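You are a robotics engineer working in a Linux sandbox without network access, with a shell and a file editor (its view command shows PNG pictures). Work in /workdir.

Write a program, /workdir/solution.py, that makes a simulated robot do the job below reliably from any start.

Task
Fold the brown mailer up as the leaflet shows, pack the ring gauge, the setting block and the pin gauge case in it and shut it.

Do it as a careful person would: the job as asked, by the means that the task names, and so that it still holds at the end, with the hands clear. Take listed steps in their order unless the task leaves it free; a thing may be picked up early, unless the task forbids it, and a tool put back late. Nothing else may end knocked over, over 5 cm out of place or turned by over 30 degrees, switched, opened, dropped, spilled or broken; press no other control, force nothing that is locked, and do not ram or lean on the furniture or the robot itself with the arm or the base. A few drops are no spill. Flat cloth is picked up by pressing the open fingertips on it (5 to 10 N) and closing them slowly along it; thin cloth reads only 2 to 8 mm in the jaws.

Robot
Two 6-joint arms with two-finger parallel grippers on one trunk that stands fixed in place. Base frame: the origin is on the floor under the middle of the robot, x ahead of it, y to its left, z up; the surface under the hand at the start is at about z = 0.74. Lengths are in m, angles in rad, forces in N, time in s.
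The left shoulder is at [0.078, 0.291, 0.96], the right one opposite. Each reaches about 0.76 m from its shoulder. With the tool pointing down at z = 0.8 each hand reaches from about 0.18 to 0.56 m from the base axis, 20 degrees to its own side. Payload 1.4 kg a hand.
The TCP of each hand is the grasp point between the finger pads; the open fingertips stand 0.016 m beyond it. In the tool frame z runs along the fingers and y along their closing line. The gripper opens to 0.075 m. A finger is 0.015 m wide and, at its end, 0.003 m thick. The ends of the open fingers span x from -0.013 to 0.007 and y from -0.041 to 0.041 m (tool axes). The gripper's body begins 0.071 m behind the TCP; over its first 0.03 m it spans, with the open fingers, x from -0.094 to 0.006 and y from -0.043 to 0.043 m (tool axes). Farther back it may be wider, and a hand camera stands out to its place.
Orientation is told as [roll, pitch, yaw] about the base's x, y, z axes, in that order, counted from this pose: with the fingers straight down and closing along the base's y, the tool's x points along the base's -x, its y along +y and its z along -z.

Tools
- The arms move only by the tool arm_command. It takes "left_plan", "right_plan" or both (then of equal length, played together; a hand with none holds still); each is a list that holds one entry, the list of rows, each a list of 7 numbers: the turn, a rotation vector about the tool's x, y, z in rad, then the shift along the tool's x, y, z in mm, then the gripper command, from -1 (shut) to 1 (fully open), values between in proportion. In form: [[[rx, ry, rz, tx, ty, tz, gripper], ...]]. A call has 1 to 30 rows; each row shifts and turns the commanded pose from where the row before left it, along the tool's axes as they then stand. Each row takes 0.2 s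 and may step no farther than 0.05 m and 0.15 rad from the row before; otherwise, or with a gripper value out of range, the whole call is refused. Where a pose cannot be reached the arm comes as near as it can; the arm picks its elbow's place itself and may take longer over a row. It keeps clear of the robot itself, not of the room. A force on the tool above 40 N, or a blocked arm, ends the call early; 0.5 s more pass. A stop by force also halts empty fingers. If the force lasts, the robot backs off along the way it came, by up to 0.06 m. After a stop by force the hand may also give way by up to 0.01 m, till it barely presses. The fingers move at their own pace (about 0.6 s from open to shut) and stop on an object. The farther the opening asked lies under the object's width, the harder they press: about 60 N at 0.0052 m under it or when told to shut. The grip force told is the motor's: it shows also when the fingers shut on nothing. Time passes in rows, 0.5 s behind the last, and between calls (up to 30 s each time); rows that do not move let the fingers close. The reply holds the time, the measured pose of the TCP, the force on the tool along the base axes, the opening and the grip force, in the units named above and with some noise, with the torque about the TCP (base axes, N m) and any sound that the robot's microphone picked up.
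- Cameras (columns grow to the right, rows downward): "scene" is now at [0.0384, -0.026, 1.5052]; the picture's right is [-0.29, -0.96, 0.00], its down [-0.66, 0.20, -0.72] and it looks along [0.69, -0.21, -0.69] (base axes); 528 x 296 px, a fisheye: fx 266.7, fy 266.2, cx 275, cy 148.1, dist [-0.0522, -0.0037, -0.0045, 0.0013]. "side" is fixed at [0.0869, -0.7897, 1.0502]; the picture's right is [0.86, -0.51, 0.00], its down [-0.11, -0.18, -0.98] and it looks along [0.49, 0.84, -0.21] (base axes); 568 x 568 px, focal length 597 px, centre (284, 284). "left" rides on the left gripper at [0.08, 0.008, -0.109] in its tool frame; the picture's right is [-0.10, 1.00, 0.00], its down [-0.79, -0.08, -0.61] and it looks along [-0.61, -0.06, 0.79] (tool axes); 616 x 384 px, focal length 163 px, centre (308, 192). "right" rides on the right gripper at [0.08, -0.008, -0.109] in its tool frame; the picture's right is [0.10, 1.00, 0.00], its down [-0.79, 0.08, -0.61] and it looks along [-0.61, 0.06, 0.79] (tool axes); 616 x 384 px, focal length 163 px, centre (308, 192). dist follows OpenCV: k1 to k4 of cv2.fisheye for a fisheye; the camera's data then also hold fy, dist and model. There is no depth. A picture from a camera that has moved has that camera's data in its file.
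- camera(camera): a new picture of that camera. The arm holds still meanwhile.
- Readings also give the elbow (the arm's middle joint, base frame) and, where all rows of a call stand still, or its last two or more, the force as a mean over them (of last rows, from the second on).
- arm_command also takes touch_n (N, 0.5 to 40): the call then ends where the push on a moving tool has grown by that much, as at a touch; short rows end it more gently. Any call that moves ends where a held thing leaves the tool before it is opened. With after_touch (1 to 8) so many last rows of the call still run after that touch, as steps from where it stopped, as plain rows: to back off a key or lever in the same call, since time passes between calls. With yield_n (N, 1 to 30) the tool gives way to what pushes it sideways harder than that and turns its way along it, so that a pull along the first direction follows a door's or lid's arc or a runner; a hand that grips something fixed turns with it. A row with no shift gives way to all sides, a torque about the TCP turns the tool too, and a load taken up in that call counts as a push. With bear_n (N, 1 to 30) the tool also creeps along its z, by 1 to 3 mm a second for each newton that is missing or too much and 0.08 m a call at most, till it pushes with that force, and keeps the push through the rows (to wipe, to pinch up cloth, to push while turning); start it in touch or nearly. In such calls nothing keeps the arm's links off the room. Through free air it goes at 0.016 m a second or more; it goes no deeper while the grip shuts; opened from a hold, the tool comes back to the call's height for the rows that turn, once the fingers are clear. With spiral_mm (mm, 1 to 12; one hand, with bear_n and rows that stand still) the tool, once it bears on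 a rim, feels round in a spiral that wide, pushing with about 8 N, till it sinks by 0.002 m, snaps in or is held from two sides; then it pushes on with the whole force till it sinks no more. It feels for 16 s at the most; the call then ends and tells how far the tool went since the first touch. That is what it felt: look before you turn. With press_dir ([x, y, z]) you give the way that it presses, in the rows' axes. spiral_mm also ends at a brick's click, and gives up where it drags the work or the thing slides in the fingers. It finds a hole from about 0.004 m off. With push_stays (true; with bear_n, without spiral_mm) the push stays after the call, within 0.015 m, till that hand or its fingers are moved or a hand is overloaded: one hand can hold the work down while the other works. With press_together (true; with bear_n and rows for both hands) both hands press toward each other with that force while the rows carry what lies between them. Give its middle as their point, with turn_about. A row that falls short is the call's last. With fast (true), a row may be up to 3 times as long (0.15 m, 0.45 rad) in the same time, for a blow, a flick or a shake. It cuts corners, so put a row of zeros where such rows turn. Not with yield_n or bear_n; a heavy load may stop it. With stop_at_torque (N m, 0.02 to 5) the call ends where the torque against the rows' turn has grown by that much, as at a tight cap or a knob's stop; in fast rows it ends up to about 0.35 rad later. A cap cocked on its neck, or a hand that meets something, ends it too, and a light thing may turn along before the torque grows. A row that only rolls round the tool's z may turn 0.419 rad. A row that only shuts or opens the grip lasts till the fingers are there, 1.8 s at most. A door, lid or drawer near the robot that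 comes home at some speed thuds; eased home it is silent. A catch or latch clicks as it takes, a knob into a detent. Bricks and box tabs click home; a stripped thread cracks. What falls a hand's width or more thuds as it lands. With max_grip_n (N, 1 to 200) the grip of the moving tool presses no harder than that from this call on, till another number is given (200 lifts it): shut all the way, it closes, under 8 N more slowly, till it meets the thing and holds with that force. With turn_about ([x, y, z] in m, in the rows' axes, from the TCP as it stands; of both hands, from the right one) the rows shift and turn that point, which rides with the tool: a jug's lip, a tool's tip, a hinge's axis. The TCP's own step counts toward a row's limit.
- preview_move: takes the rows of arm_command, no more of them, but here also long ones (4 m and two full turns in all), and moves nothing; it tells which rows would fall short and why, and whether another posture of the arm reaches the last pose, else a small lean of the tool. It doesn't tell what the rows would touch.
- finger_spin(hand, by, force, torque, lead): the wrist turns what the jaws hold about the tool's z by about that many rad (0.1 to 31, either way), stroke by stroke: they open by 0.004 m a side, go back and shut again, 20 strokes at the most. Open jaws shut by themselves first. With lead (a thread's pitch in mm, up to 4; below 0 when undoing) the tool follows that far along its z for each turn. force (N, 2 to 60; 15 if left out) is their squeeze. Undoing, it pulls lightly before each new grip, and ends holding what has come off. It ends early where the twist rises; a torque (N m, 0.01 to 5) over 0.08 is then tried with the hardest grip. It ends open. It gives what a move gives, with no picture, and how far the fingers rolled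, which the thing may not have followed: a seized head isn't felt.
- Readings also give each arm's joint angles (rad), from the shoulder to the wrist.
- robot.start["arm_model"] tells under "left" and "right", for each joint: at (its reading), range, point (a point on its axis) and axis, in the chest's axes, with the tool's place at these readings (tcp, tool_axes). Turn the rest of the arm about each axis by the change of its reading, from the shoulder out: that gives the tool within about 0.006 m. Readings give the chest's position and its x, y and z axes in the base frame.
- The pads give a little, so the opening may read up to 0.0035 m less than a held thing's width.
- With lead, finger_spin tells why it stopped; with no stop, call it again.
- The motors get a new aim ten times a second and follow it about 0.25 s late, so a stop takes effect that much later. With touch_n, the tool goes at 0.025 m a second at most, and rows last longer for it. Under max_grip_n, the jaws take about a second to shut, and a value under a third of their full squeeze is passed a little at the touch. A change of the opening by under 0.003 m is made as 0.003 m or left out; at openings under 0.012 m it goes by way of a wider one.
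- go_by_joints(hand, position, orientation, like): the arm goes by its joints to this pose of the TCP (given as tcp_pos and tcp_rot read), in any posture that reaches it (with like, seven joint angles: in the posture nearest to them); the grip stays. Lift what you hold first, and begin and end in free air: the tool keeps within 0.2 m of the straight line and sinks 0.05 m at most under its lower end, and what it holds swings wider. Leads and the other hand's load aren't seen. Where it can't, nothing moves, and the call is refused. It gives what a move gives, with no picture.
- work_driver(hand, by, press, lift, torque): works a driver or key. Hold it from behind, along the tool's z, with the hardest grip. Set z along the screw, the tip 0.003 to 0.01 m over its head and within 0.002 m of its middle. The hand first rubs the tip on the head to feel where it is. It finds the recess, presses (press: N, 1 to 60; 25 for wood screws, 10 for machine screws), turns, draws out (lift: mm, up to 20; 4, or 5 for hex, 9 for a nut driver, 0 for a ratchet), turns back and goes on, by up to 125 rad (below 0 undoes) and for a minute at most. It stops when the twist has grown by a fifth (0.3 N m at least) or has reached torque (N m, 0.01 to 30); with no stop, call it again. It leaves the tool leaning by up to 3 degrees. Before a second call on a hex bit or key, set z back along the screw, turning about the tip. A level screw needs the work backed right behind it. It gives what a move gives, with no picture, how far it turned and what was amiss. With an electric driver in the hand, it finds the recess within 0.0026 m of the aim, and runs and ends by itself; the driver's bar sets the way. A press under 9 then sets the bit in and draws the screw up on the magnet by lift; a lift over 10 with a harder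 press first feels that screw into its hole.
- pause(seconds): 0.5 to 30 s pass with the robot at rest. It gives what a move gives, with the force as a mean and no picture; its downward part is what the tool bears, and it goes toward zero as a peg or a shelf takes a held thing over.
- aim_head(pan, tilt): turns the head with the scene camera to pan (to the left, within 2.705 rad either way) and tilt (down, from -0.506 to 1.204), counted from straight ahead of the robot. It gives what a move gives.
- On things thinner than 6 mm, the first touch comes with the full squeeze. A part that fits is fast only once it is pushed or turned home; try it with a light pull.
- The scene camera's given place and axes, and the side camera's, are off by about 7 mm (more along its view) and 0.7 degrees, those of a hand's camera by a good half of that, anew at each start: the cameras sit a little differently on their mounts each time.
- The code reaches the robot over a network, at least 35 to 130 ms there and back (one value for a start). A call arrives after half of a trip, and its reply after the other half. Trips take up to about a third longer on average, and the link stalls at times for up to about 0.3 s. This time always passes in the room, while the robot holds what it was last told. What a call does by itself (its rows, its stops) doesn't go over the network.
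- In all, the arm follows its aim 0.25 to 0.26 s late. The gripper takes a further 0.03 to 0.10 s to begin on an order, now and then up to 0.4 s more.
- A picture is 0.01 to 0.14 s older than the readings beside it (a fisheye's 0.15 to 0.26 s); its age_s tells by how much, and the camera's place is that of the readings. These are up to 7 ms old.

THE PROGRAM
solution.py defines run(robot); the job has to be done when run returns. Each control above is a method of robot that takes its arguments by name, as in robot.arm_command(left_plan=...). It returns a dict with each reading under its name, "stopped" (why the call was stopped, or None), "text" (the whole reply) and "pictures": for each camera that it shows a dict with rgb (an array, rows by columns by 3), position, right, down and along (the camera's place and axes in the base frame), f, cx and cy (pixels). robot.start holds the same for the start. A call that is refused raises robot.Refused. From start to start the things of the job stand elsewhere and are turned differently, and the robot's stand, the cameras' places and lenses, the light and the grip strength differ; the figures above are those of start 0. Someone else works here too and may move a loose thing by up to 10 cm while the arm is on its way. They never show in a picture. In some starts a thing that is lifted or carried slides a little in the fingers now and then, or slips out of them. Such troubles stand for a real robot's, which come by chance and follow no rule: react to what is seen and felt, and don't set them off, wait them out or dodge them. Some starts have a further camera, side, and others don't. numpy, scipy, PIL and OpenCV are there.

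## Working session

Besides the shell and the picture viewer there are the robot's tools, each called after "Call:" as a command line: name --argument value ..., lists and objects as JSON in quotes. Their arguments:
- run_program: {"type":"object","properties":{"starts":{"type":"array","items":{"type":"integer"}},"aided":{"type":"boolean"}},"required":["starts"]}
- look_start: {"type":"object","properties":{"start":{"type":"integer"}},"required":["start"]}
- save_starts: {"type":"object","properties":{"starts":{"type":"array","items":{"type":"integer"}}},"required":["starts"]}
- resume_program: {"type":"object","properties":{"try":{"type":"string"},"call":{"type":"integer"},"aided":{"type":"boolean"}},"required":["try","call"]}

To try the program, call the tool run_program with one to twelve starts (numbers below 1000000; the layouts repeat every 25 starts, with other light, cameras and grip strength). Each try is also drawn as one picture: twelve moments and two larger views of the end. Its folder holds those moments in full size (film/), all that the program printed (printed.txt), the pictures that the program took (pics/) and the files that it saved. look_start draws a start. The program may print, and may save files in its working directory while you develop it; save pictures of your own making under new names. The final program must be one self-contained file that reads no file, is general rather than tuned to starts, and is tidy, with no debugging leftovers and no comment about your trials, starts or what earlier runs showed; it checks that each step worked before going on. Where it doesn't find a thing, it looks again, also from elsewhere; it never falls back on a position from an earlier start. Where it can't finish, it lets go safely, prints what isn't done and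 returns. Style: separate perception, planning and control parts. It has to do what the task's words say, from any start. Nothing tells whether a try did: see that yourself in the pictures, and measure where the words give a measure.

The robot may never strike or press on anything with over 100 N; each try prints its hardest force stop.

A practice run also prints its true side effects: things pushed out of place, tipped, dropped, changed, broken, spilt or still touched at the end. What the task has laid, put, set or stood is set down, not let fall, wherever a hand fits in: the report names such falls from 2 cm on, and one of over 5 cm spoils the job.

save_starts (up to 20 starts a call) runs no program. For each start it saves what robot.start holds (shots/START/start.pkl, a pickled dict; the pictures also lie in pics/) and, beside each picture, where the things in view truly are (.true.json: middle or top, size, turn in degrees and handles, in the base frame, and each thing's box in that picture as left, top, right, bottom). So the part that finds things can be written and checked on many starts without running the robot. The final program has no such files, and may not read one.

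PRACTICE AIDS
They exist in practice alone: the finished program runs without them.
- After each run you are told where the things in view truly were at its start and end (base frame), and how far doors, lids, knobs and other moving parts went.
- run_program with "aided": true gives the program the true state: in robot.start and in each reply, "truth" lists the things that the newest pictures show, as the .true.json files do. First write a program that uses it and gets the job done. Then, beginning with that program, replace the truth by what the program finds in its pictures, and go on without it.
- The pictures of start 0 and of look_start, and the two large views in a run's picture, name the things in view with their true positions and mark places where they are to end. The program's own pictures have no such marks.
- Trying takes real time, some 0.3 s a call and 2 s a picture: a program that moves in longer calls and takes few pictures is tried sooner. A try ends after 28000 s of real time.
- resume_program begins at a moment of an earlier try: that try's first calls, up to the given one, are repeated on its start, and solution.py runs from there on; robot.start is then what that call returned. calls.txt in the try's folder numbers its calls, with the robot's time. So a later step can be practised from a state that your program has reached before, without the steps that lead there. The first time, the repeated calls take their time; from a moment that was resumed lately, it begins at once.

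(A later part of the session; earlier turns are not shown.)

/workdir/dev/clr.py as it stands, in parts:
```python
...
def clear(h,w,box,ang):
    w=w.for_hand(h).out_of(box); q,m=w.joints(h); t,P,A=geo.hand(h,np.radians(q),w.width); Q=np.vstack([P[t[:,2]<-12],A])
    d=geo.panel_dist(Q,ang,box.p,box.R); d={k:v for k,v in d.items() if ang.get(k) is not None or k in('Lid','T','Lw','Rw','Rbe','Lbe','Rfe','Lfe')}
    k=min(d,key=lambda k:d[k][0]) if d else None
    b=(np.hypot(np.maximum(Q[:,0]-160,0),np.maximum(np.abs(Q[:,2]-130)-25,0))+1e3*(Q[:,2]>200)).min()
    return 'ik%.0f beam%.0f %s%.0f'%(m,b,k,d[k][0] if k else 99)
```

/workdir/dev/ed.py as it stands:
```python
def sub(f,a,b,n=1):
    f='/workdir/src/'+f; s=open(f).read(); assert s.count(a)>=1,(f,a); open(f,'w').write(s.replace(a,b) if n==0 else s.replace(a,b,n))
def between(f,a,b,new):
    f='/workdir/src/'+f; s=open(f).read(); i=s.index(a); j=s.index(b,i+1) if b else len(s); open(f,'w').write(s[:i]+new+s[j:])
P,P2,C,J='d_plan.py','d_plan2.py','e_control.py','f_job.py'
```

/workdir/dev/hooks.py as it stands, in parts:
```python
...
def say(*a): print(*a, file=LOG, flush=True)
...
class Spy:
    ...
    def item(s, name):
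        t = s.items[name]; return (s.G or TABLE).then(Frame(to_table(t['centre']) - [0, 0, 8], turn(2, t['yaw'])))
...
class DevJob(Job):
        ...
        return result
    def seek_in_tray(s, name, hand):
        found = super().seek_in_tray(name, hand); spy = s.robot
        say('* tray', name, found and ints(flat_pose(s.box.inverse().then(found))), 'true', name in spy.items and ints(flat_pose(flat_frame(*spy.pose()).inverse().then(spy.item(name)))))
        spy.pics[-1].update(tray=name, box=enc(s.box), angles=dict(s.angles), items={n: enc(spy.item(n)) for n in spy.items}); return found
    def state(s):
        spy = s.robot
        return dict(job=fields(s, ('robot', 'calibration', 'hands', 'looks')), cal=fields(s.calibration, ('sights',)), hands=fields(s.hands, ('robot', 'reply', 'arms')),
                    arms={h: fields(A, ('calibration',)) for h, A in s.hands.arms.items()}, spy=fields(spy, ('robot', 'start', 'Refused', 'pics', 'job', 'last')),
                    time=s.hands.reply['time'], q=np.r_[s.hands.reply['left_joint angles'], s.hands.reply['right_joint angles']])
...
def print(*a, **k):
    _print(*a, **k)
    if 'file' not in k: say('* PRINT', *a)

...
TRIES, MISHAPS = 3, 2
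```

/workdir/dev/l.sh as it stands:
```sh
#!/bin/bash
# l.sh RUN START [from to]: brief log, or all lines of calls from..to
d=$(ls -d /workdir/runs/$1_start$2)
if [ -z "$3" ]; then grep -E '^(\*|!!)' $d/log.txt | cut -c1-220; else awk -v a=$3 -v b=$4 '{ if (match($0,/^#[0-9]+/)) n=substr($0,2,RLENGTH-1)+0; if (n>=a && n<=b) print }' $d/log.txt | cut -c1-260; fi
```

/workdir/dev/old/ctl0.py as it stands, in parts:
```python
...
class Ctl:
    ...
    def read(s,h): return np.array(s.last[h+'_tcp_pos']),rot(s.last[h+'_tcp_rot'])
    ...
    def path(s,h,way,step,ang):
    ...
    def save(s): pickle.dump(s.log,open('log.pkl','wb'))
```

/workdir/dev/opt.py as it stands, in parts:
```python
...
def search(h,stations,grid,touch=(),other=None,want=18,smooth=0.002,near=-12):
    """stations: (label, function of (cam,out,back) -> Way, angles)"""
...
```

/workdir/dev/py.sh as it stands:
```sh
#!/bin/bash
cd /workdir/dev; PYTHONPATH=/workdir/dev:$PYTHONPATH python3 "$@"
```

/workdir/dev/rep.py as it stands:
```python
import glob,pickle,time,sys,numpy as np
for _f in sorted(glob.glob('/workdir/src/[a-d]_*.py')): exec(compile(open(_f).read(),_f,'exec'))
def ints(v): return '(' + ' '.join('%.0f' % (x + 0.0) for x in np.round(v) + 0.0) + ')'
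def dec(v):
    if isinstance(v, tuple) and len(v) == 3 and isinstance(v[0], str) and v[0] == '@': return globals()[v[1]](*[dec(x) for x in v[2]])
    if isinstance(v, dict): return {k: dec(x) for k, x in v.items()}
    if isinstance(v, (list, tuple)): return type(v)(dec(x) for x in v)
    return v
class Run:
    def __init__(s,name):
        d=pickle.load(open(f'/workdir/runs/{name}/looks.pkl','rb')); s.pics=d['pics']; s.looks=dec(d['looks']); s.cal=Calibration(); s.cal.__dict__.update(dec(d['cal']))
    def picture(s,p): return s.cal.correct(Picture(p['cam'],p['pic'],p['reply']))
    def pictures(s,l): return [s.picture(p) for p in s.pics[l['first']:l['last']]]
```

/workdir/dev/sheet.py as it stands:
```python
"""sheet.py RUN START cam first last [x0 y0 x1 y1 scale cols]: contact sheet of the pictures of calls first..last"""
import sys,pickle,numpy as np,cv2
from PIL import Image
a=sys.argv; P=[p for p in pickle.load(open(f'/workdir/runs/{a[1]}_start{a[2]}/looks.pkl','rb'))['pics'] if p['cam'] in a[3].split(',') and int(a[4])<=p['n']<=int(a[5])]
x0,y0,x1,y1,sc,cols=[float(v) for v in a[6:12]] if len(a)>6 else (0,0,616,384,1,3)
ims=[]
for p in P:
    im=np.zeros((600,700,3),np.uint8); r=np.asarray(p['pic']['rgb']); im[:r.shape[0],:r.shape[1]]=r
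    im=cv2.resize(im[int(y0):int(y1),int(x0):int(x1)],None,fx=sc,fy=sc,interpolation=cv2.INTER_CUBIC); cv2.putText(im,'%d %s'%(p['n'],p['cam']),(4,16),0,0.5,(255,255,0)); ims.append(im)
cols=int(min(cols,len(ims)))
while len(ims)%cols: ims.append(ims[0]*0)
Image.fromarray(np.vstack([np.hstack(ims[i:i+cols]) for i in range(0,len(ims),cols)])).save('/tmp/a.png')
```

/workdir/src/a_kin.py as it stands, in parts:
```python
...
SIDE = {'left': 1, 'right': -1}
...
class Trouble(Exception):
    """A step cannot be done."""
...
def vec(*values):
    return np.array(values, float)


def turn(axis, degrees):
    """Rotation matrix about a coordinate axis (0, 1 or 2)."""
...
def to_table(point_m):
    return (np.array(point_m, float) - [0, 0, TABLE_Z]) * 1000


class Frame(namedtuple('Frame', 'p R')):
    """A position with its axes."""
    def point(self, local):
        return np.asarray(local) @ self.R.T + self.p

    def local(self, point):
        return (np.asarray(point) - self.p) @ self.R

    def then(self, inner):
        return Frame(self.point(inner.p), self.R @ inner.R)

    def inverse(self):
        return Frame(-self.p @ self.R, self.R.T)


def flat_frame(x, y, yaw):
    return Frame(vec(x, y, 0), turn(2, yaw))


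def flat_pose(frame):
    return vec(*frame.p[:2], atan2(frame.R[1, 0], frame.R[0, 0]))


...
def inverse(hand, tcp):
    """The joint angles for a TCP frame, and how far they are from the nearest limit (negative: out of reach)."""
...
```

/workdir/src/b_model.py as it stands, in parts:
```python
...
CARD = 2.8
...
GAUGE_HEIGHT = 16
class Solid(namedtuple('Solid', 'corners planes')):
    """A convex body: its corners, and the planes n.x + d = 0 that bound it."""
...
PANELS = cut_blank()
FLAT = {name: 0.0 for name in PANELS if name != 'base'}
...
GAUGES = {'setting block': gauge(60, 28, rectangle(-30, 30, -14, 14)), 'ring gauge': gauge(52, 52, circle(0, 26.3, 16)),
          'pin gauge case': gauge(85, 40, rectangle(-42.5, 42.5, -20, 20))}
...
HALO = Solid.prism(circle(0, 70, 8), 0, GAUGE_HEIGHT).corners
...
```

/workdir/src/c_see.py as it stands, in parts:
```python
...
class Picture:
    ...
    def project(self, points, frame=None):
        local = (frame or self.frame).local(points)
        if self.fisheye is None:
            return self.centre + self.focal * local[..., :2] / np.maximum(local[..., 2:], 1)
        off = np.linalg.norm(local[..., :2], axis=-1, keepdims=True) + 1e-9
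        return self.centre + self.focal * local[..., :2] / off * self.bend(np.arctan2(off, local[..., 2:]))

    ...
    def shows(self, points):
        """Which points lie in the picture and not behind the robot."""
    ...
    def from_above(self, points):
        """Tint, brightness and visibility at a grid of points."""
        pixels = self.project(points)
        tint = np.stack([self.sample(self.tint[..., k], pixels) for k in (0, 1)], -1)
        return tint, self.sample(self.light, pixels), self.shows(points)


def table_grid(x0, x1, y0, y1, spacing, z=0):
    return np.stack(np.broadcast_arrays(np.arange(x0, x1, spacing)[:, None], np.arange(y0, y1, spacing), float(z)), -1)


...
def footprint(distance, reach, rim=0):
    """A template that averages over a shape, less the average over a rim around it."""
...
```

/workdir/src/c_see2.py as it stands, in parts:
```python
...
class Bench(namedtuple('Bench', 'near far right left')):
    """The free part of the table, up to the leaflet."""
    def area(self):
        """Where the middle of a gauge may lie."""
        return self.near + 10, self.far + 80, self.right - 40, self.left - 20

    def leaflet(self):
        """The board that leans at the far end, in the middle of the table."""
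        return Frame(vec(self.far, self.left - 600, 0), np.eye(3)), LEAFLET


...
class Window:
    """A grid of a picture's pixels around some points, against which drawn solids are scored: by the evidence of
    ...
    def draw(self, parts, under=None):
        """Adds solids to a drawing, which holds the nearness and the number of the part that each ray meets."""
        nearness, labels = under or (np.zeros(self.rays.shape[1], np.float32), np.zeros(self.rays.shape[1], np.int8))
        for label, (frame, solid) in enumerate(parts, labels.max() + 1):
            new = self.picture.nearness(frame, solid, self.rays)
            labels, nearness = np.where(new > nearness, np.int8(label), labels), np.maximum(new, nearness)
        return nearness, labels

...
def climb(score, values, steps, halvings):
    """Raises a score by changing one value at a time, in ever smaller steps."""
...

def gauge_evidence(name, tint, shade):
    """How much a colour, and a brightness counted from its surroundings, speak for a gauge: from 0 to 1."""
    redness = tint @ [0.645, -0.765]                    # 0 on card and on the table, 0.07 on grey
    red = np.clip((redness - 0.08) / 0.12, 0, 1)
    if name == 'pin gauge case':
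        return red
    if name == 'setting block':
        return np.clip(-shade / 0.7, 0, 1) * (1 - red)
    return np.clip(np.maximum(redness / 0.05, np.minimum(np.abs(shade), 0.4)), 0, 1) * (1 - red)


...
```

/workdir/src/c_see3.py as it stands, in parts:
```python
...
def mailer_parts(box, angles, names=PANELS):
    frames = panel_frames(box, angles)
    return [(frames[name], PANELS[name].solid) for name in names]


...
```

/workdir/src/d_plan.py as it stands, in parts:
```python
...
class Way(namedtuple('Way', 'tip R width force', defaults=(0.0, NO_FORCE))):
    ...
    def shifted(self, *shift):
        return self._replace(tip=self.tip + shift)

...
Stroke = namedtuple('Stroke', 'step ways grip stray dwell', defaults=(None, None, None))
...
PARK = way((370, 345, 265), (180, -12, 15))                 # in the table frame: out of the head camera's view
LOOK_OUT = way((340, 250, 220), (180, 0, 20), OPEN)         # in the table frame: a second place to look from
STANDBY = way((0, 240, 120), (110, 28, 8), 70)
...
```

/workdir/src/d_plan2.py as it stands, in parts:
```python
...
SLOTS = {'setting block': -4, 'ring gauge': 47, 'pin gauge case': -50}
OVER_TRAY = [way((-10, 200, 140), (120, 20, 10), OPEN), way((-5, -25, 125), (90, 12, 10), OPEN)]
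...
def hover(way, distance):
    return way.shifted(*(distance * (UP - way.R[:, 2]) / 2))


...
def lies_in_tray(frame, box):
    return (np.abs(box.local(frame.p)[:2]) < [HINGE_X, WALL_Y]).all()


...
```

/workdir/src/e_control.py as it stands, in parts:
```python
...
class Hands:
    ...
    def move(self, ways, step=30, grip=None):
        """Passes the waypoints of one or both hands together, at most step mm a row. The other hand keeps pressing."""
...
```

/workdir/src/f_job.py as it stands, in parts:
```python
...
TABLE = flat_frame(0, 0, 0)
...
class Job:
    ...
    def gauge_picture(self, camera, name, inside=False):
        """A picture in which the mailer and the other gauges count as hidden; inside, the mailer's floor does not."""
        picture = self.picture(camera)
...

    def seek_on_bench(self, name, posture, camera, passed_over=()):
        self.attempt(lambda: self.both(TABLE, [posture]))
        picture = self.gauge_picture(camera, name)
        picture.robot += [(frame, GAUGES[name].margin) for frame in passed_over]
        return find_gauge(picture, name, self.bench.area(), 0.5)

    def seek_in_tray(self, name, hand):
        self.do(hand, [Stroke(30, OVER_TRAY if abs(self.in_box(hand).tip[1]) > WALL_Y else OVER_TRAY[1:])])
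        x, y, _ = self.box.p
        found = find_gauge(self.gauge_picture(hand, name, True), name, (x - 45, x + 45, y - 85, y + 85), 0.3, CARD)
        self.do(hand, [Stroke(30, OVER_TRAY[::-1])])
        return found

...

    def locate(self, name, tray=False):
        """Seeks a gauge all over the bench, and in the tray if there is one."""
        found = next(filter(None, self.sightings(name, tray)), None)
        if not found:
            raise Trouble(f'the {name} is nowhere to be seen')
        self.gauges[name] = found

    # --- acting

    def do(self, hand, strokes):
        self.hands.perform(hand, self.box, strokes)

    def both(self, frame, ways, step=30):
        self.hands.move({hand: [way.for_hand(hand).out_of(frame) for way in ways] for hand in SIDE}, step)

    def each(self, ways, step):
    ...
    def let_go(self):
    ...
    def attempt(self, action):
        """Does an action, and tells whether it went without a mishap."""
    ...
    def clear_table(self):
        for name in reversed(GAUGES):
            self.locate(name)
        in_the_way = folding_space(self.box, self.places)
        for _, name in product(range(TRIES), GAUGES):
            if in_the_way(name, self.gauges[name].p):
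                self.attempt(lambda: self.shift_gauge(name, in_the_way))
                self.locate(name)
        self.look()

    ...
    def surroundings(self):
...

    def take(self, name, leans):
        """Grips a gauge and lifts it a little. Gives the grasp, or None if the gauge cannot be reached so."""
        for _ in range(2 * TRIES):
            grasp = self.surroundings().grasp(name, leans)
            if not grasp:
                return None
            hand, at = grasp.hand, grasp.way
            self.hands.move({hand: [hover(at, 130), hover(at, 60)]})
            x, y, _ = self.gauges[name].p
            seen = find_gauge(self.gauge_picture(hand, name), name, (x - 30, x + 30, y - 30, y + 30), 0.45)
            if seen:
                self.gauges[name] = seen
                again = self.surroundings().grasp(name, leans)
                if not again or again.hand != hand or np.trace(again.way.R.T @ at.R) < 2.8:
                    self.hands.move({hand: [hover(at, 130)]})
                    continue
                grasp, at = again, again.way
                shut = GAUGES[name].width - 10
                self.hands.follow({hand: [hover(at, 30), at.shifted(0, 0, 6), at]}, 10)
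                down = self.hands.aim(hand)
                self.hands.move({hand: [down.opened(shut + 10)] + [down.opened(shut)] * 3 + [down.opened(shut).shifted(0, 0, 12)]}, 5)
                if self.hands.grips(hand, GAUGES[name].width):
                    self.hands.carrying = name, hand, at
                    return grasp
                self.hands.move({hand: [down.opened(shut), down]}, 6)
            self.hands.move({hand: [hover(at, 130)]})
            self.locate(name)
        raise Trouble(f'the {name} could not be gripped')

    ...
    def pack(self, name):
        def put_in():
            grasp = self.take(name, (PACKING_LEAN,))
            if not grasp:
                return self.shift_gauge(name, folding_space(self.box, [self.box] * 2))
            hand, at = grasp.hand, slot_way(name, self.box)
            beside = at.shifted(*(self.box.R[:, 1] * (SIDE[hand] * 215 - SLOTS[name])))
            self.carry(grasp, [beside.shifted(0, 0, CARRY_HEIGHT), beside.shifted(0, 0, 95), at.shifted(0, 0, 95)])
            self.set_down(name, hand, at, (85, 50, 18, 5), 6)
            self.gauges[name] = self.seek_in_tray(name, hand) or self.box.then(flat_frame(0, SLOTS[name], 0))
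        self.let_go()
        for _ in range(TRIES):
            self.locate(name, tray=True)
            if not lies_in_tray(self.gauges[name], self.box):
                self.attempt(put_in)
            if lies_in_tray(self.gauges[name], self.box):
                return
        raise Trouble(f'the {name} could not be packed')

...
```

Call:
resume_program --try "110_start29" --call 333 --aided true

```text
start 29: the program ran to its end; ended at 870 s after 63 calls; force stops 0; side effects: none; picture: runs/111_start29/film.png
truly, at the start (base frame, m): brown mailer middle [0.376, -0.001, 0.741], turned -82.0 degrees; ring gauge middle [0.259, 0.26, 0.748], turned -92.0 degrees; brown mailer inside top [0.38, -0.001, 0.743], turned -82.0 degrees; setting block middle [0.438, 0.394, 0.748], turned 144.0 degrees; pin gauge case middle [0.447, -0.425, 0.748], turned -156.0 degrees; brown mailer left wall top middle [0.351, 0.177, 0.741], turned to 0.0 degrees (shut 90.0, open 0.0); brown mailer left inner wall middle [0.346, 0.216, 0.741], turned to 0.0 degrees (shut 90.0, open 0.0); brown mailer left outer wall middle [0.357, 0.137, 0.741], turned to -0.0 degrees (shut 90.0, open 0.0); brown mailer left back ear middle [0.454, 0.138, 0.741], turned to 0.0 degrees (shut 90.0, open 0.0); brown mailer left front ear middle [0.263, 0.111, 0.741], turned to -0.0 degrees (shut 90.0, open 0.0); brown mailer right front ear middle [0.298, -0.141, 0.741], turned to 0.0 degrees (shut 90.0, open 0.0); brown mailer front wall middle [0.279, -0.015, 0.741], turned to 0.0 degrees (shut 90.0, open 0.0); brown mailer left lid wing middle [0.552, 0.144, 0.742], turned to 0.0 degrees (shut 90.0, open 0.0); brown mailer back wall middle [0.473, 0.012, 0.741], turned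 to 0.0 degrees (shut 90.0, open 0.0); brown mailer right outer wall middle [0.396, -0.14, 0.741], turned to -0.0 degrees (shut 90.0, open 0.0); brown mailer right wall top middle [0.401, -0.179, 0.741], turned to 0.0 degrees (shut 90.0, open 0.0)
truly, at the end (base frame, m): brown mailer middle [0.391, 0.002, 0.741], turned -92.0 degrees; ring gauge middle [0.348, 0.455, 0.748], turned -141.0 degrees; brown mailer inside top [0.395, 0.002, 0.743], turned -92.0 degrees; setting block middle [0.405, -0.002, 0.751], turned 179.0 degrees; pin gauge case middle [0.447, -0.425, 0.748], turned -156.0 degrees; brown mailer right lid wing middle [0.469, -0.12, 0.871], turned to -0.2 degrees (shut 90.0, open 0.0); brown mailer left lid wing middle [0.477, 0.118, 0.872], turned to 2.3 degrees (shut 90.0, open 0.0); brown mailer right wall top middle [0.388, -0.098, 0.814], turned to 93.9 degrees (shut 90.0, open 0.0); brown mailer left wall top middle [0.395, 0.102, 0.814], turned to 93.1 degrees (shut 90.0, open 0.0); brown mailer left outer wall middle [0.395, 0.105, 0.778], turned to 89.6 degrees (shut 90.0, open 0.0); brown mailer right outer wall middle [0.388, -0.102, 0.778], turned to 89.6 degrees (shut 90.0, open 0.0); brown mailer left front ear middle [0.36, 0.103, 0.777], turned to 89.5 degrees (shut 90.0, open 0.0); brown mailer left inner wall middle [0.395, 0.098, 0.778], turned to 86.3 degrees (shut 90.0, open 0.0); brown mailer right inner wall middle [0.388, -0.094, 0.778], turned to 85.6 degrees (shut 90.0, open 0.0); brown mailer right front ear middle [0.353, -0.097, 0.777], turned to 89.5 degrees (shut 90.0, open 0.0); brown mailer right back ear middle [0.422, -0.099, 0.777], turned to 89.5 degrees (shut 90.0, open 0.0)
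truly, parts that move: brown mailer left wall top turns from 90 (shut) to 0 (open) degrees: 0 at the start, -0.7 to 94.6 on the way, 93.1 at the end; brown mailer left inner wall turns from 90 (shut) to 0 (open) degrees: 0 at the start, 0 to 113.8 on the way, 86.3 at the end; brown mailer left outer wall turns from 90 (shut) to 0 (open) degrees: -0 at the start, -0.3 to 90.5 on the way, 89.6 at the end; brown mailer left back ear turns from 90 (shut) to 0 (open) degrees: 0 at the start, -26.7 to 172 on the way, 89.5 at the end; brown mailer left front ear turns from 90 (shut) to 0 (open) degrees: -0 at the start, -17.1 to 172 on the way, 89.5 at the end; brown mailer right front ear turns from 90 (shut) to 0 (open) degrees: 0 at the start, -17.1 to 172 on the way, 89.5 at the end; brown mailer front wall turns from 90 (shut) to 0 (open) degrees: 0 at the start, 0 to 144 on the way, 89.1 at the end; brown mailer left lid wing turns from 90 (shut) to 0 (open) degrees: 0 at the start, -36.8 to 50.1 on the way, 2.3 at the end
Could not pack the ring gauge: the ring gauge could not be gripped
```

```bash
cd /workdir && dev/l.sh 111 29 333 400 | cut -c1-150
```

```text
#334 | l8 (4 97 28) e(-3 4 -6) F(0 1 0) w34   >> Lt=93
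#335 | l9 (-20 98 105) e(2 -1 2) F(1 0 -2) w34
#336 | l16 (0 240 120) e(1 -1 0) F(-4 -1 -1) w70
* look #337 1s box (382 5 -1) err(-1 3 0)
#338 | l13 (-13 337 265) e(2 0 -2) F(-5 -2 -3) w0 | r13 (-7 -353 265) e(0 -1 -3) F(-1 0 -1) w0
* locate setting block (420 395 142) err (-1 -2 -3)
#340 | l10 (26 395 64) e(-1 -1 -3) F(0 1 2) w58
#342 | l4 (20 405 36) e(-2 -2 -2) F(0 0 2) w58
#343 | l3 (26 402 15) e(-4 -3 -4) F(-1 0 0) w58
#344 | l1 (28 404 10) e(2 -1 -1) F(-4 -2 1) w58
#345 | l9 (28 404 22) e(-4 -3 -4) F(0 -1 -5) w28   >> setting=(419 399 7 144 2)
#346 | l2 (24 401 37) e(-3 -1 -3) F(3 2 -4) w28   >> setting=(416 399 24 144 1)
#347 | l1 (24 401 39) e(-6 -2 -5) F(1 0 -3) w28   >> setting=(413 397 24 144 2)
#348 | l30 (0 40 110) e(-4 2 -7) F(-3 4 -3) w28   >> setting=(390 48 90 179 2)
#349 | l3 (0 -4 110) e(-3 2 -7) F(-3 2 -2) w28   >> setting=(391 5 90 179 2)
#350 | l2 (0 -4 95) e(-5 2 -8) F(0 0 -1) w28   >> setting=(390 5 74 179 2)
#351 | l3 (4 -6 66) e(-5 4 -8) F(0 0 0) w28   >> setting=(392 3 44 179 2)
#352 | l4 (5 -7 35) e(-5 4 -8) F(-1 1 0) w28   >> setting=(393 2 14 179 3)
#353 | l2 (5 -8 23) e(-5 3 -5) F(0 1 -1) w28   >> setting=(394 1 4 179 2)
#354 | l2 (5 -8 18) e(-4 2 -2) F(-2 1 6) w28   >> setting=(395 1 4 179 2)
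#355 | l5 (1 -5 17) e(-1 0 -4) F(1 -1 -1) w34   >> setting=(396 0 3 179 0)
#356 | l11 (1 -5 122) e(2 -1 0) F(0 0 -1) w34   >> setting=(396 1 3 179 0)
#357 | l15 (-5 -25 125) e(2 -1 -1) F(-3 4 -1) w72
#359 | l9 (-10 200 140) e(0 -1 0) F(2 -1 -1) w72
* tray setting block (-41 49 91) true (14 -4 -179)
* == pack the ring gauge (resume at 359; 37 s real)
#360 | l11 (-13 337 265) e(3 -1 -1) F(-2 1 -2) w0 | r11 (-7 -353 265) e(0 -2 -2) F(0 1 -1) w0
* locate ring gauge (332 457 0) err (2 0 -40)
#362 | l10 (-64 453 64) e(-2 -1 -3) F(-1 0 2) w75
#364 | l3 (-77 458 131) e(1 -1 2) F(1 0 -2) w75
#365 | l7 (-13 337 265) e(3 -1 -2) F(-3 0 -2) w0 | r7 (-7 -353 265) e(1 -2 -2) F(-1 -1 -1) w0
* locate ring gauge (332 456 0) err (2 -1 -40)
#367 | l10 (-64 452 64) e(-1 -2 -3) F(0 0 1) w75
#369 | l3 (-77 457 131) e(1 -1 2) F(1 -1 -2) w75
#370 | l7 (-13 337 265) e(2 -1 -2) F(-4 0 -3) w0 | r7 (-7 -353 265) e(1 -2 -2) F(-1 0 -1) w0
* locate ring gauge (332 456 0) err (2 -1 -40)
#372 | l10 (-64 452 64) e(-1 -1 -2) F(0 1 2) w74
#374 | l3 (-77 457 131) e(1 0 2) F(1 0 -2) w74
#375 | l7 (-13 337 265) e(1 0 -2) F(-5 2 -2) w0 | r7 (-7 -353 265) e(1 -2 -2) F(-1 0 0) w0
* locate ring gauge (333 458 0) err (3 1 -40)
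#377 | l10 (-63 454 64) e(-2 -1 -3) F(-2 -1 1) w74
#379 | l3 (-76 459 131) e(2 -1 1) F(1 -1 -1) w74
#380 | l7 (-13 337 265) e(2 -1 -3) F(-2 1 -2) w0 | r7 (-7 -353 265) e(1 -2 -2) F(-1 0 0) w0
* locate ring gauge (332 458 0) err (2 1 -40)
#382 | l10 (-63 453 64) e(-2 -2 -3) F(0 0 1) w75
#384 | l3 (-77 458 131) e(1 -1 2) F(0 0 -2) w75
#385 | l7 (-13 337 265) e(2 -2 -2) F(-1 0 -1) w0 | r7 (-7 -353 265) e(1 -2 -2) F(0 0 0) w0
* locate ring gauge (332 456 0) err (2 -1 -40)
#387 | l10 (-63 452 64) e(-2 -2 -3) F(0 0 2) w75
#389 | l3 (-77 457 131) e(1 -1 1) F(0 0 -3) w75
#390 | l7 (-13 337 265) e(2 0 -2) F(-4 1 -4) w0 | r7 (-7 -353 265) e(1 -2 -2) F(-1 1 -2) w0
* locate ring gauge (332 456 0) err (2 0 -40)
* PRINT Could not pack the ring gauge: the ring gauge could not be gripped
#393 | l6 (-11 337 271) e(3 -1 -2) F(-3 0 -2) w75
#394 | l13 (-2 240 120) e(-1 -2 -4) F(2 1 2) w72
#395 | r6 (-7 -355 271) e(-1 -2 -2) F(-2 1 -1) w75
#396 | r13 (2 -240 120) e(-2 -1 -4) F(1 -1 1) w72
* end 396 F=89 B=89 Lfe=90 Lbe=90 Lo=90 Lt=93 Li=86 Lw=2 Rfe=90 Ro=90 Rt=94 Rbe=90 Ri=86 Lid=-18 T=0 Rw=-0
```

```bash
cd /workdir && dev/py.sh sheet.py 111 29 left 341 363 0 0 616 384 1 2
```

```text
(no output)
```

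View /tmp/a.png

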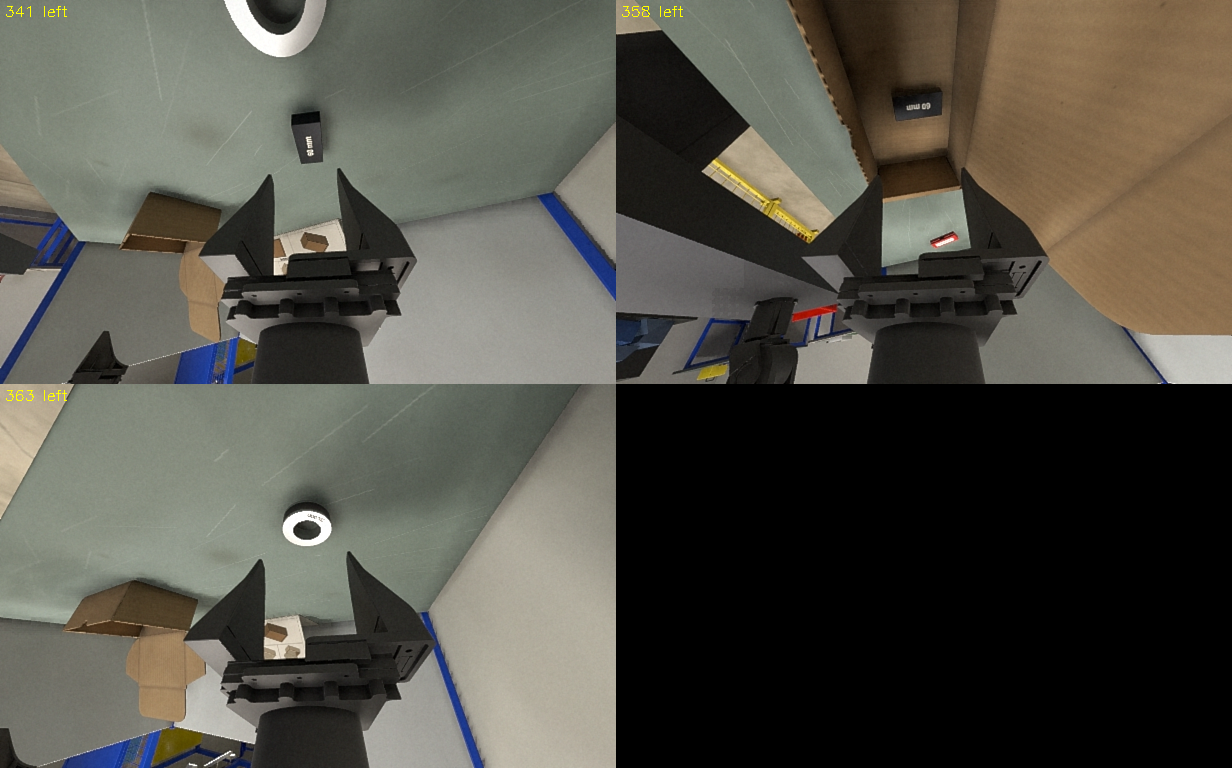

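```bash
cd /workdir && PYTHONPATH=dev python3 - <<'EOF'
from ed import *
between('c_see2.py', 'def gauge_evidence', None, '''def gauge_evidence(name, tint, shade, in_tray):
    """How much a colour, and a brightness counted from its surroundings, speak for a gauge: from 0 to 1."""
    redness = tint @ [0.645, -0.765]                    # 0 on card and on the table, 0.07 on grey
    red = np.clip((redness - 0.14) / 0.12, 0, 1)
    if name == 'pin gauge case':
        return red
    if in_tray:
        plain = (0.04 - tint.sum(-1)) / 0.12
    elif name == 'setting block':
        plain = -shade / 0.7
    else:
        plain = np.max([redness / 0.05, shade / 0.4, np.minimum(-shade, 0.5)], 0)
    return np.clip(plain, 0, 1) * (1 - red)


def find_gauge(picture, name, area, least, in_tray=False):
    """The frame of a gauge that lies within an area (x0, x1, y0, y1), or None."""
    gauge, floor = GAUGES[name], CARD * in_tray
    grid = table_grid(area[0] - 40, area[1] + 40, area[2] - 40, area[3] + 40, 4, floor + 0.7 * GAUGE_HEIGHT)
    tint, light, shown = picture.from_above(grid)
    around = cv2.medianBlur((np.where(shown, light, np.median(light)) * 40).astype(np.uint8), 41) / 40
    within = (grid[..., :2] >= [area[0], area[2]]).all(-1) & (grid[..., :2] <= [area[1], area[3]]).all(-1)
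    evidence = gauge_evidence(name, tint, light - around, in_tray) * shown
    yaws = np.arange(0, 180, 15) if gauge.length > gauge.width else [0]
    score, pose = best_match(evidence, grid, footprint(gauge.solid.distance, 72, 16), yaws, within)
    if score < least:
        return None

    def placed(pose):
        return Frame(vec(*pose[:2], floor), turn(2, pose[2]))
    window = Window(picture, placed(pose).point(HALO), 1,
                    lambda tint, light: gauge_evidence(name, tint, light - np.median(light), in_tray) - 0.45)
    pose = climb(lambda pose: window.score(window.draw([(placed(pose), gauge.solid)])), pose, [4, 4, 8 * (len(yaws) > 1)], 4)
    covered = window.draw([(placed(pose), gauge.solid)])[1] > 0
    return placed(pose) if covered.any() and window.clear[covered].mean() > 0.6 else None
''')
sub(J, "y + 85), 0.3, CARD)", "y + 85), 0.3, True)")
EOF
cat > dev/t_gauge.py <<'EOF'
"""scores of true and false finds: head views, close looks, tray views"""
from rep import *
from collections import defaultdict
import os
names=sorted(os.path.basename(os.path.dirname(f)) for f in glob.glob('/workdir/runs/*/looks.pkl'))
names=[n for n in names if n[:3]>=sys.argv[1]]
_bm=best_match
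def best_match(*a):
    global SCORE; r=_bm(*a); SCORE=r[0]; return r
S=defaultdict(list); benches={}
for name in names:
    log=open(f'/workdir/runs/{name}/log.txt').read(); m=re.search(r'bench \((.*?)\)',log); k=name.split('_')[1]
    if m: benches[k]=Bench(*map(float,m.group(1).split()))
    if k not in benches: continue
    bench=benches[k]; R=Run(name); seen=set()
    if not R.looks: continue
    for i,p in enumerate(R.pics):
        if p['n']<42 or not p['reply'].get('truth'): continue
        tips={h:to_table(p['reply'][h+'_tcp_pos']) for h in SIDE}
        l=min(R.looks,key=lambda l:abs(l['n']-p['n'])); box=flat_frame(*l['pose']); angles={**FLAT,**l['true']}
        T={t['name']:t for t in (p['reply']['truth']['things'] if isinstance(p['reply']['truth'],dict) else p['reply']['truth'])}
        m=[q['reply']['truth'] for q in R.pics if q['n']<=l['n']][-1]; m={t['name']:t for t in (m['things'] if isinstance(m,dict) else m)}.get('brown mailer')
        if not m: continue
        G=box.then(flat_frame(m['centre'][0]*1000,m['centre'][1]*1000,(m['yaw']+180)%180-90).inverse())
        items={n:(G.then(flat_frame(*to_table(T[n]['centre'])[:2],T[n]['yaw'])) if n in T else l['items'].get(n)) for n in GAUGES}
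        for n,t in items.items():
            if t is None or n not in T: continue
            tray=lies_in_tray(t,box); x,y,_=t.p
            if tray:
                if p['cam']!='scene' and not (abs(box.local(tips[p['cam']])[1])<90 and tips[p['cam']][2]<170) or angles['lid']>0: continue
                kind='tray '+('head' if p['cam']=='scene' else 'hand'); area=(box.p[0]-45,box.p[0]+45,box.p[1]-85,box.p[1]+85)
            elif p['cam']=='scene':
                if not all(t[2]>230 and abs(t[1])>290 for t in tips.values()): continue
                kind='head'; area=bench.area()
            elif np.linalg.norm(tips[p['cam']]-t.p-[0,0,75])<40: kind='close'; area=(x-30,x+30,y-30,y+30)
            else: continue
            key=(kind,n,l['step'],int(x/10),int(y/10))
            if key in seen: continue
            seen.add(key)
            P=R.picture(p); P.robot+=mailer_parts(box,angles,FLAT if tray else PANELS)+[bench.leaflet()]+[(f,GAUGES[o].margin) for o,f in items.items() if o!=n and f is not None and (kind!='head' or p['n']>60 or o[0]=='p' or o[0]+n[0]=='rs')]
            vis=P.shows(t.point(GAUGES[n].solid.corners)+[0,0,3]).mean()
            f=find_gauge(P,n,area,0.1,tray); good=SCORE; e=None if f is None else flat_pose(f)-flat_pose(t)
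            if e is not None: e[2]=((e[2]+90)%180-90)*(n[0]!='r')
            if vis>0.6 and (e is None or np.abs(e).max()>(7 if kind=='close' else 12)): print(name,p['n'],kind,n,'%.2f'%good,e is not None and ints(e),'vis %.1f'%vis)
            elif vis>0.6: S[kind,n[:4],'true'].append(good)
            P.robot.append((t,Solid.around(GAUGES[n].solid.corners*1.5)))
            if find_gauge(P,n,area,0.1,tray): S[kind,n[:4],'false'].append(SCORE)
for k in sorted(S): print(*k,len(S[k]),*['%.2f'%v for v in (sorted(S[k])[:7] if k[2]=='true' else sorted(S[k])[::-1][:5])])
EOF
time dev/py.sh t_gauge.py 095 2>&1 | tail -50
```

```text
Traceback (most recent call last):
  File "/workdir/dev/t_gauge.py", line 42, in <module>
    f=find_gauge(P,n,area,0.1,tray); good=SCORE; e=None if f is None else flat_pose(f)-flat_pose(t)
                                          ^^^^^
NameError: name 'SCORE' is not defined
real	0m0.671s
user	0m0.785s
sys	0m0.122s
```

```bash
cd /workdir && sed -i 's/^from rep import \*/exec(open("rep.py").read())/' dev/t_gauge.py && time dev/py.sh t_gauge.py 095 2>&1 | tail -50
```

```text
095_start5 50 close setting block 0.70 (3 8 2) vis 1.0
106_start18 404 tray hand setting block 0.77 (14 0 -9) vis 0.9
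106_start5 50 close setting block 0.69 (2 8 1) vis 1.0
106_start5 361 tray hand setting block 0.80 (16 -1 2) vis 0.8
106_start5 366 close ring gauge 0.68 (-10 0 0) vis 1.0
106_start5 382 tray hand setting block 0.75 (13 -3 0) vis 0.8
close pin  true 6 0.57 0.59 0.61 0.62 0.64 0.64
close ring true 10 0.56 0.57 0.61 0.65 0.65 0.65 0.67
close sett true 14 0.59 0.60 0.61 0.66 0.67 0.68 0.69
head pin  false 5 0.62 0.25 0.20 0.17 0.16
head pin  true 27 0.64 0.64 0.64 0.65 0.66 0.68 0.69
head ring false 24 0.63 0.63 0.62 0.62 0.61
head ring true 28 0.66 0.68 0.69 0.72 0.72 0.72 0.73
head sett false 22 0.48 0.45 0.45 0.43 0.42
head sett true 30 0.72 0.73 0.74 0.76 0.76 0.77 0.77
tray hand ring true 3 0.66 0.70 0.70
tray hand sett true 2 0.84 0.88
tray head ring true 5 0.70 0.70 0.76 0.80 0.81
tray head sett false 4 0.33 0.24 0.19 0.11
tray head sett true 7 0.73 0.78 0.80 0.82 0.83 0.83 0.83
real	0m13.123s
user	0m23.935s
sys	0m0.716s
```

```bash
cd /workdir && PYTHONPATH=dev python3 - <<'EOF'
from ed import *
between(J, '    def seek_on_bench', '    # --- acting', '''    def seek_on_bench(self, name, camera, passed_over=()):
        picture = self.gauge_picture(camera, name)
        picture.robot += [(frame, GAUGES[name].margin) for frame in passed_over]
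        return find_gauge(picture, name, self.bench.area(), 0.54)

    def seek_in_tray(self, name, camera):
        x, y, _ = self.box.p
        return find_gauge(self.gauge_picture(camera, name, True), name, (x - 48, x + 48, y - 85, y + 85), 0.45, True)

    def sightings(self, name, tray):
        """What one view after another finds of a gauge. The hands' far views come last, and tell each place once."""
        for posture, hand in zip((PARK, LOOK_OUT), SIDE):
            self.attempt(lambda: self.both(TABLE, [posture]))
            yield tray and self.seek_in_tray(name, 'scene') or self.seek_on_bench(name, 'scene')
            if tray:
                self.do(hand, [Stroke(30, OVER_TRAY)])
                found = self.seek_in_tray(name, hand)
                self.do(hand, [Stroke(30, OVER_TRAY[:1])])
                yield found
        for posture, hand in product((PARK, LOOK_OUT), SIDE):
            self.attempt(lambda: self.both(TABLE, [posture]))
            found = self.seek_on_bench(name, hand, self.glimpses[name])
            self.glimpses[name] += [found] if found else []
            yield found

    def locate(self, name, tray=False):
        """Seeks a gauge all over the bench, and in the tray if there is one."""
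        found = next(filter(None, self.sightings(name, tray)), None)
        if not found:
            raise Trouble(f'the {name} is nowhere to be seen')
        self.gauges[name] = found

''')
sub(J, '''            self.gauges[name] = self.seek_in_tray(name, hand) or self.box.then(flat_frame(0, SLOTS[name], 0))
        self.let_go()
        for _ in range(TRIES):
            self.locate(name, tray=True)
            if not lies_in_tray(self.gauges[name], self.box):
                self.attempt(put_in)
            if lies_in_tray(self.gauges[name], self.box):
                return
''', '''            self.do(hand, [Stroke(30, [STANDBY.shifted(0, -25, 20)])])
        self.attempt(self.let_go)
        for _ in range(TRIES + 2):
            self.locate(name, tray=True)
            if lies_in_tray(self.gauges[name], self.box):
                return
            self.attempt(put_in)
''')
sub(J, '''        for _ in range(2 * TRIES):
            grasp = self.surroundings().grasp(name, leans)''', '''        confirmed = None
        for _ in range(2 * TRIES):
            grasp = self.surroundings().grasp(name, leans)''')
sub(J, "(x - 30, x + 30, y - 30, y + 30), 0.45)", "(x - 30, x + 30, y - 30, y + 30), 0.42) or confirmed")
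sub(J, '''            self.hands.move({hand: [hover(at, 130)]})
            self.locate(name)
''', '''            self.hands.move({hand: [hover(at, 130)]})
            self.locate(name)
            confirmed = np.linalg.norm(self.gauges[name].p - [x, y, 0]) < 8 and self.gauges[name]
''')
sub(J, "        for name in reversed(GAUGES):\n            self.locate(name)", "        for name in ('pin gauge case', 'setting block', 'ring gauge'):\n            self.locate(name)")
between('../dev/hooks.py', '    def seek_in_tray', '    def state', '''    def seek_in_tray(s, name, camera):
        found = super().seek_in_tray(name, camera); spy = s.robot
        if found or camera != 'scene': say('* tray', camera, name, found and ints(flat_pose(s.box.inverse().then(found))), 'true', name in spy.items and ints(flat_pose(flat_frame(*spy.pose()).inverse().then(spy.item(name)))))
        return found
''')
sub('../dev/t_gauge.py', "o[0]+n[0]=='rs'", "o[0]+n[0]=='sr'")
sub('../dev/t_gauge.py', "S[kind,n[:4],'false'].append(SCORE)", "S[kind,n[:4],'false'].append(SCORE); SCORE>0.5 and print('  false',name,p['n'],n)")
EOF
dev/py.sh t_gauge.py 095 2>&1 | tail -22
```

```text
106_start5 361 tray hand setting block 0.80 (16 -1 2) vis 0.8
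106_start5 366 close ring gauge 0.68 (-10 0 0) vis 1.0
106_start5 382 tray hand setting block 0.75 (13 -3 0) vis 0.8
  false 106_start7 42 setting block
  false 110_start29 63 ring gauge
  false 110_start29 339 ring gauge
  false 110_start39 43 setting block
  false 110_start39 43 pin gauge case
close pin  true 6 0.57 0.59 0.61 0.62 0.64 0.64
close ring true 10 0.56 0.57 0.61 0.65 0.65 0.65 0.67
close sett true 14 0.59 0.60 0.61 0.66 0.67 0.68 0.69
head pin  false 5 0.62 0.25 0.20 0.17 0.16
head pin  true 27 0.64 0.64 0.64 0.65 0.66 0.68 0.69
head ring false 18 0.63 0.62 0.60 0.60 0.51
head ring true 28 0.66 0.68 0.69 0.72 0.72 0.73 0.73
head sett false 24 0.54 0.52 0.50 0.49 0.48
head sett true 30 0.72 0.73 0.74 0.76 0.76 0.77 0.77
tray hand ring true 3 0.66 0.70 0.70
tray hand sett true 2 0.84 0.88
tray head ring true 5 0.70 0.70 0.76 0.80 0.81
tray head sett false 4 0.33 0.24 0.19 0.11
tray head sett true 7 0.73 0.78 0.80 0.82 0.83 0.83 0.83
```

```bash
cd /workdir && PYTHONPATH=dev python3 - <<'EOF'
from ed import *
sub('../dev/t_gauge.py', "if find_gauge(P,n,area,0.1,tray): S", "if ff:=find_gauge(P,n,area,0.1,tray): S")
sub('../dev/t_gauge.py', "SCORE>0.5 and print('  false',name,p['n'],n)", "SCORE>0.47 and print('  false',name,p['n'],n,'%.2f'%SCORE,ints(flat_pose(ff)),'bench',ints(bench),*[o[0]+ints(f.p[:2]) for o,f in items.items() if f])")
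EOF
dev/py.sh t_gauge.py 095 2>&1 | grep "  false"
```

```text
  false 095_start1 42 setting block 0.52 (394 309 44) bench (208 640 -559 562) s(514 231) r(407 320) p(315 -313)
  false 095_start1 42 ring gauge 0.62 (691 216 0) bench (208 640 -559 562) s(514 231) r(407 320) p(315 -313)
  false 095_start1 76 ring gauge 0.63 (691 216 0) bench (208 640 -559 562) s(505 381) r(393 361) p(315 -313)
  false 106_start1 42 setting block 0.49 (394 311 37) bench (208 640 -562 562) s(514 231) r(407 320) p(315 -313)
  false 106_start1 42 ring gauge 0.60 (694 213 0) bench (208 640 -562 562) s(514 231) r(407 320) p(315 -313)
  false 106_start1 76 ring gauge 0.60 (694 213 0) bench (208 640 -562 562) s(506 379) r(393 379) p(315 -313)
  false 106_start7 42 setting block 0.54 (432 334 48) bench (244 736 -574 578) s(651 231) r(439 345) p(622 -331)
  false 110_start28 408 setting block 0.48 (789 191 13) bench (208 688 -573 542) s(570 363) r(477 342) p(477 -402)
  false 110_start29 43 ring gauge 0.50 (715 230 0) bench (208 680 -558 563) s(421 397) r(245 260) p(445 -421)
  false 110_start29 63 ring gauge 0.51 (716 230 0) bench (208 680 -558 563) s(421 397) r(330 457) p(445 -421)
  false 110_start29 339 ring gauge 0.51 (714 222 0) bench (208 680 -558 563) s(421 397) r(330 457) p(445 -421)
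  false 110_start31 43 setting block 0.48 (477 330 39) bench (248 732 -582 534) s(587 164) r(490 339) p(369 -515)
  false 110_start39 43 setting block 0.50 (626 306 30) bench (308 796 -570 585) s(672 237) r(633 310) p(737 -183)
  false 110_start39 43 ring gauge 0.48 (835 223 0) bench (308 796 -570 585) s(672 237) r(633 310) p(737 -183)
  false 110_start39 43 pin gauge case 0.62 (328 -618 113) bench (308 796 -570 585) s(672 237) r(633 310) p(737 -183)
  false 110_start39 63 ring gauge 0.49 (836 224 0) bench (308 796 -570 585) s(627 409) r(611 399) p(737 -183)
  false 111_start29 339 ring gauge 0.49 (716 234 0) bench (208 680 -558 563) s(421 397) r(330 457) p(445 -421)
head pin  false 5 0.62 0.25 0.20 0.17 0.16
```

```bash
cd /workdir && cat > dev/t_ov.py <<'EOF'
exec(open("rep.py").read())
ims=[]
for name in sys.argv[1:]:
    log=open(f'/workdir/runs/{name}/log.txt').read(); b=Bench(*map(float,re.search(r'bench \((.*?)\)',log).group(1).split())); R=Run(name)
    p=[p for p in R.pics if p['cam']=='scene'][1]; P=R.picture(p); im=cv2.resize(np.array(p['pic']['rgb']),None,fx=1.6,fy=1.6,interpolation=cv2.INTER_CUBIC)
    def line(a,c,col): cv2.polylines(im,[((P.project(np.linspace(a,c,20))+.5)*1.6).astype(np.int32)],False,col)
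    for y,col in ((b.left,(255,0,0)),(b.left-1200,(255,0,0)),(b.right,(255,255,0))): line((b.near,y,0),(b.far+250,y,0),col)
    line((b.near,b.left,0),(b.near,b.left-1200,0),(255,0,0)); f,s=b.leaflet(); c=f.point(s.corners)
    for i,j in ((0,1),(0,2),(1,3),(2,3)): line(c[i],c[j],(0,0,255))
    ims.append(im[:400])
from PIL import Image
Image.fromarray(np.vstack([np.hstack(ims[i:i+2]) for i in range(0,len(ims),2)])).save('/tmp/a.png')
EOF
dev/py.sh t_ov.py 106_start1 110_start39 106_start5 110_start29
```

```text
(no output)
```

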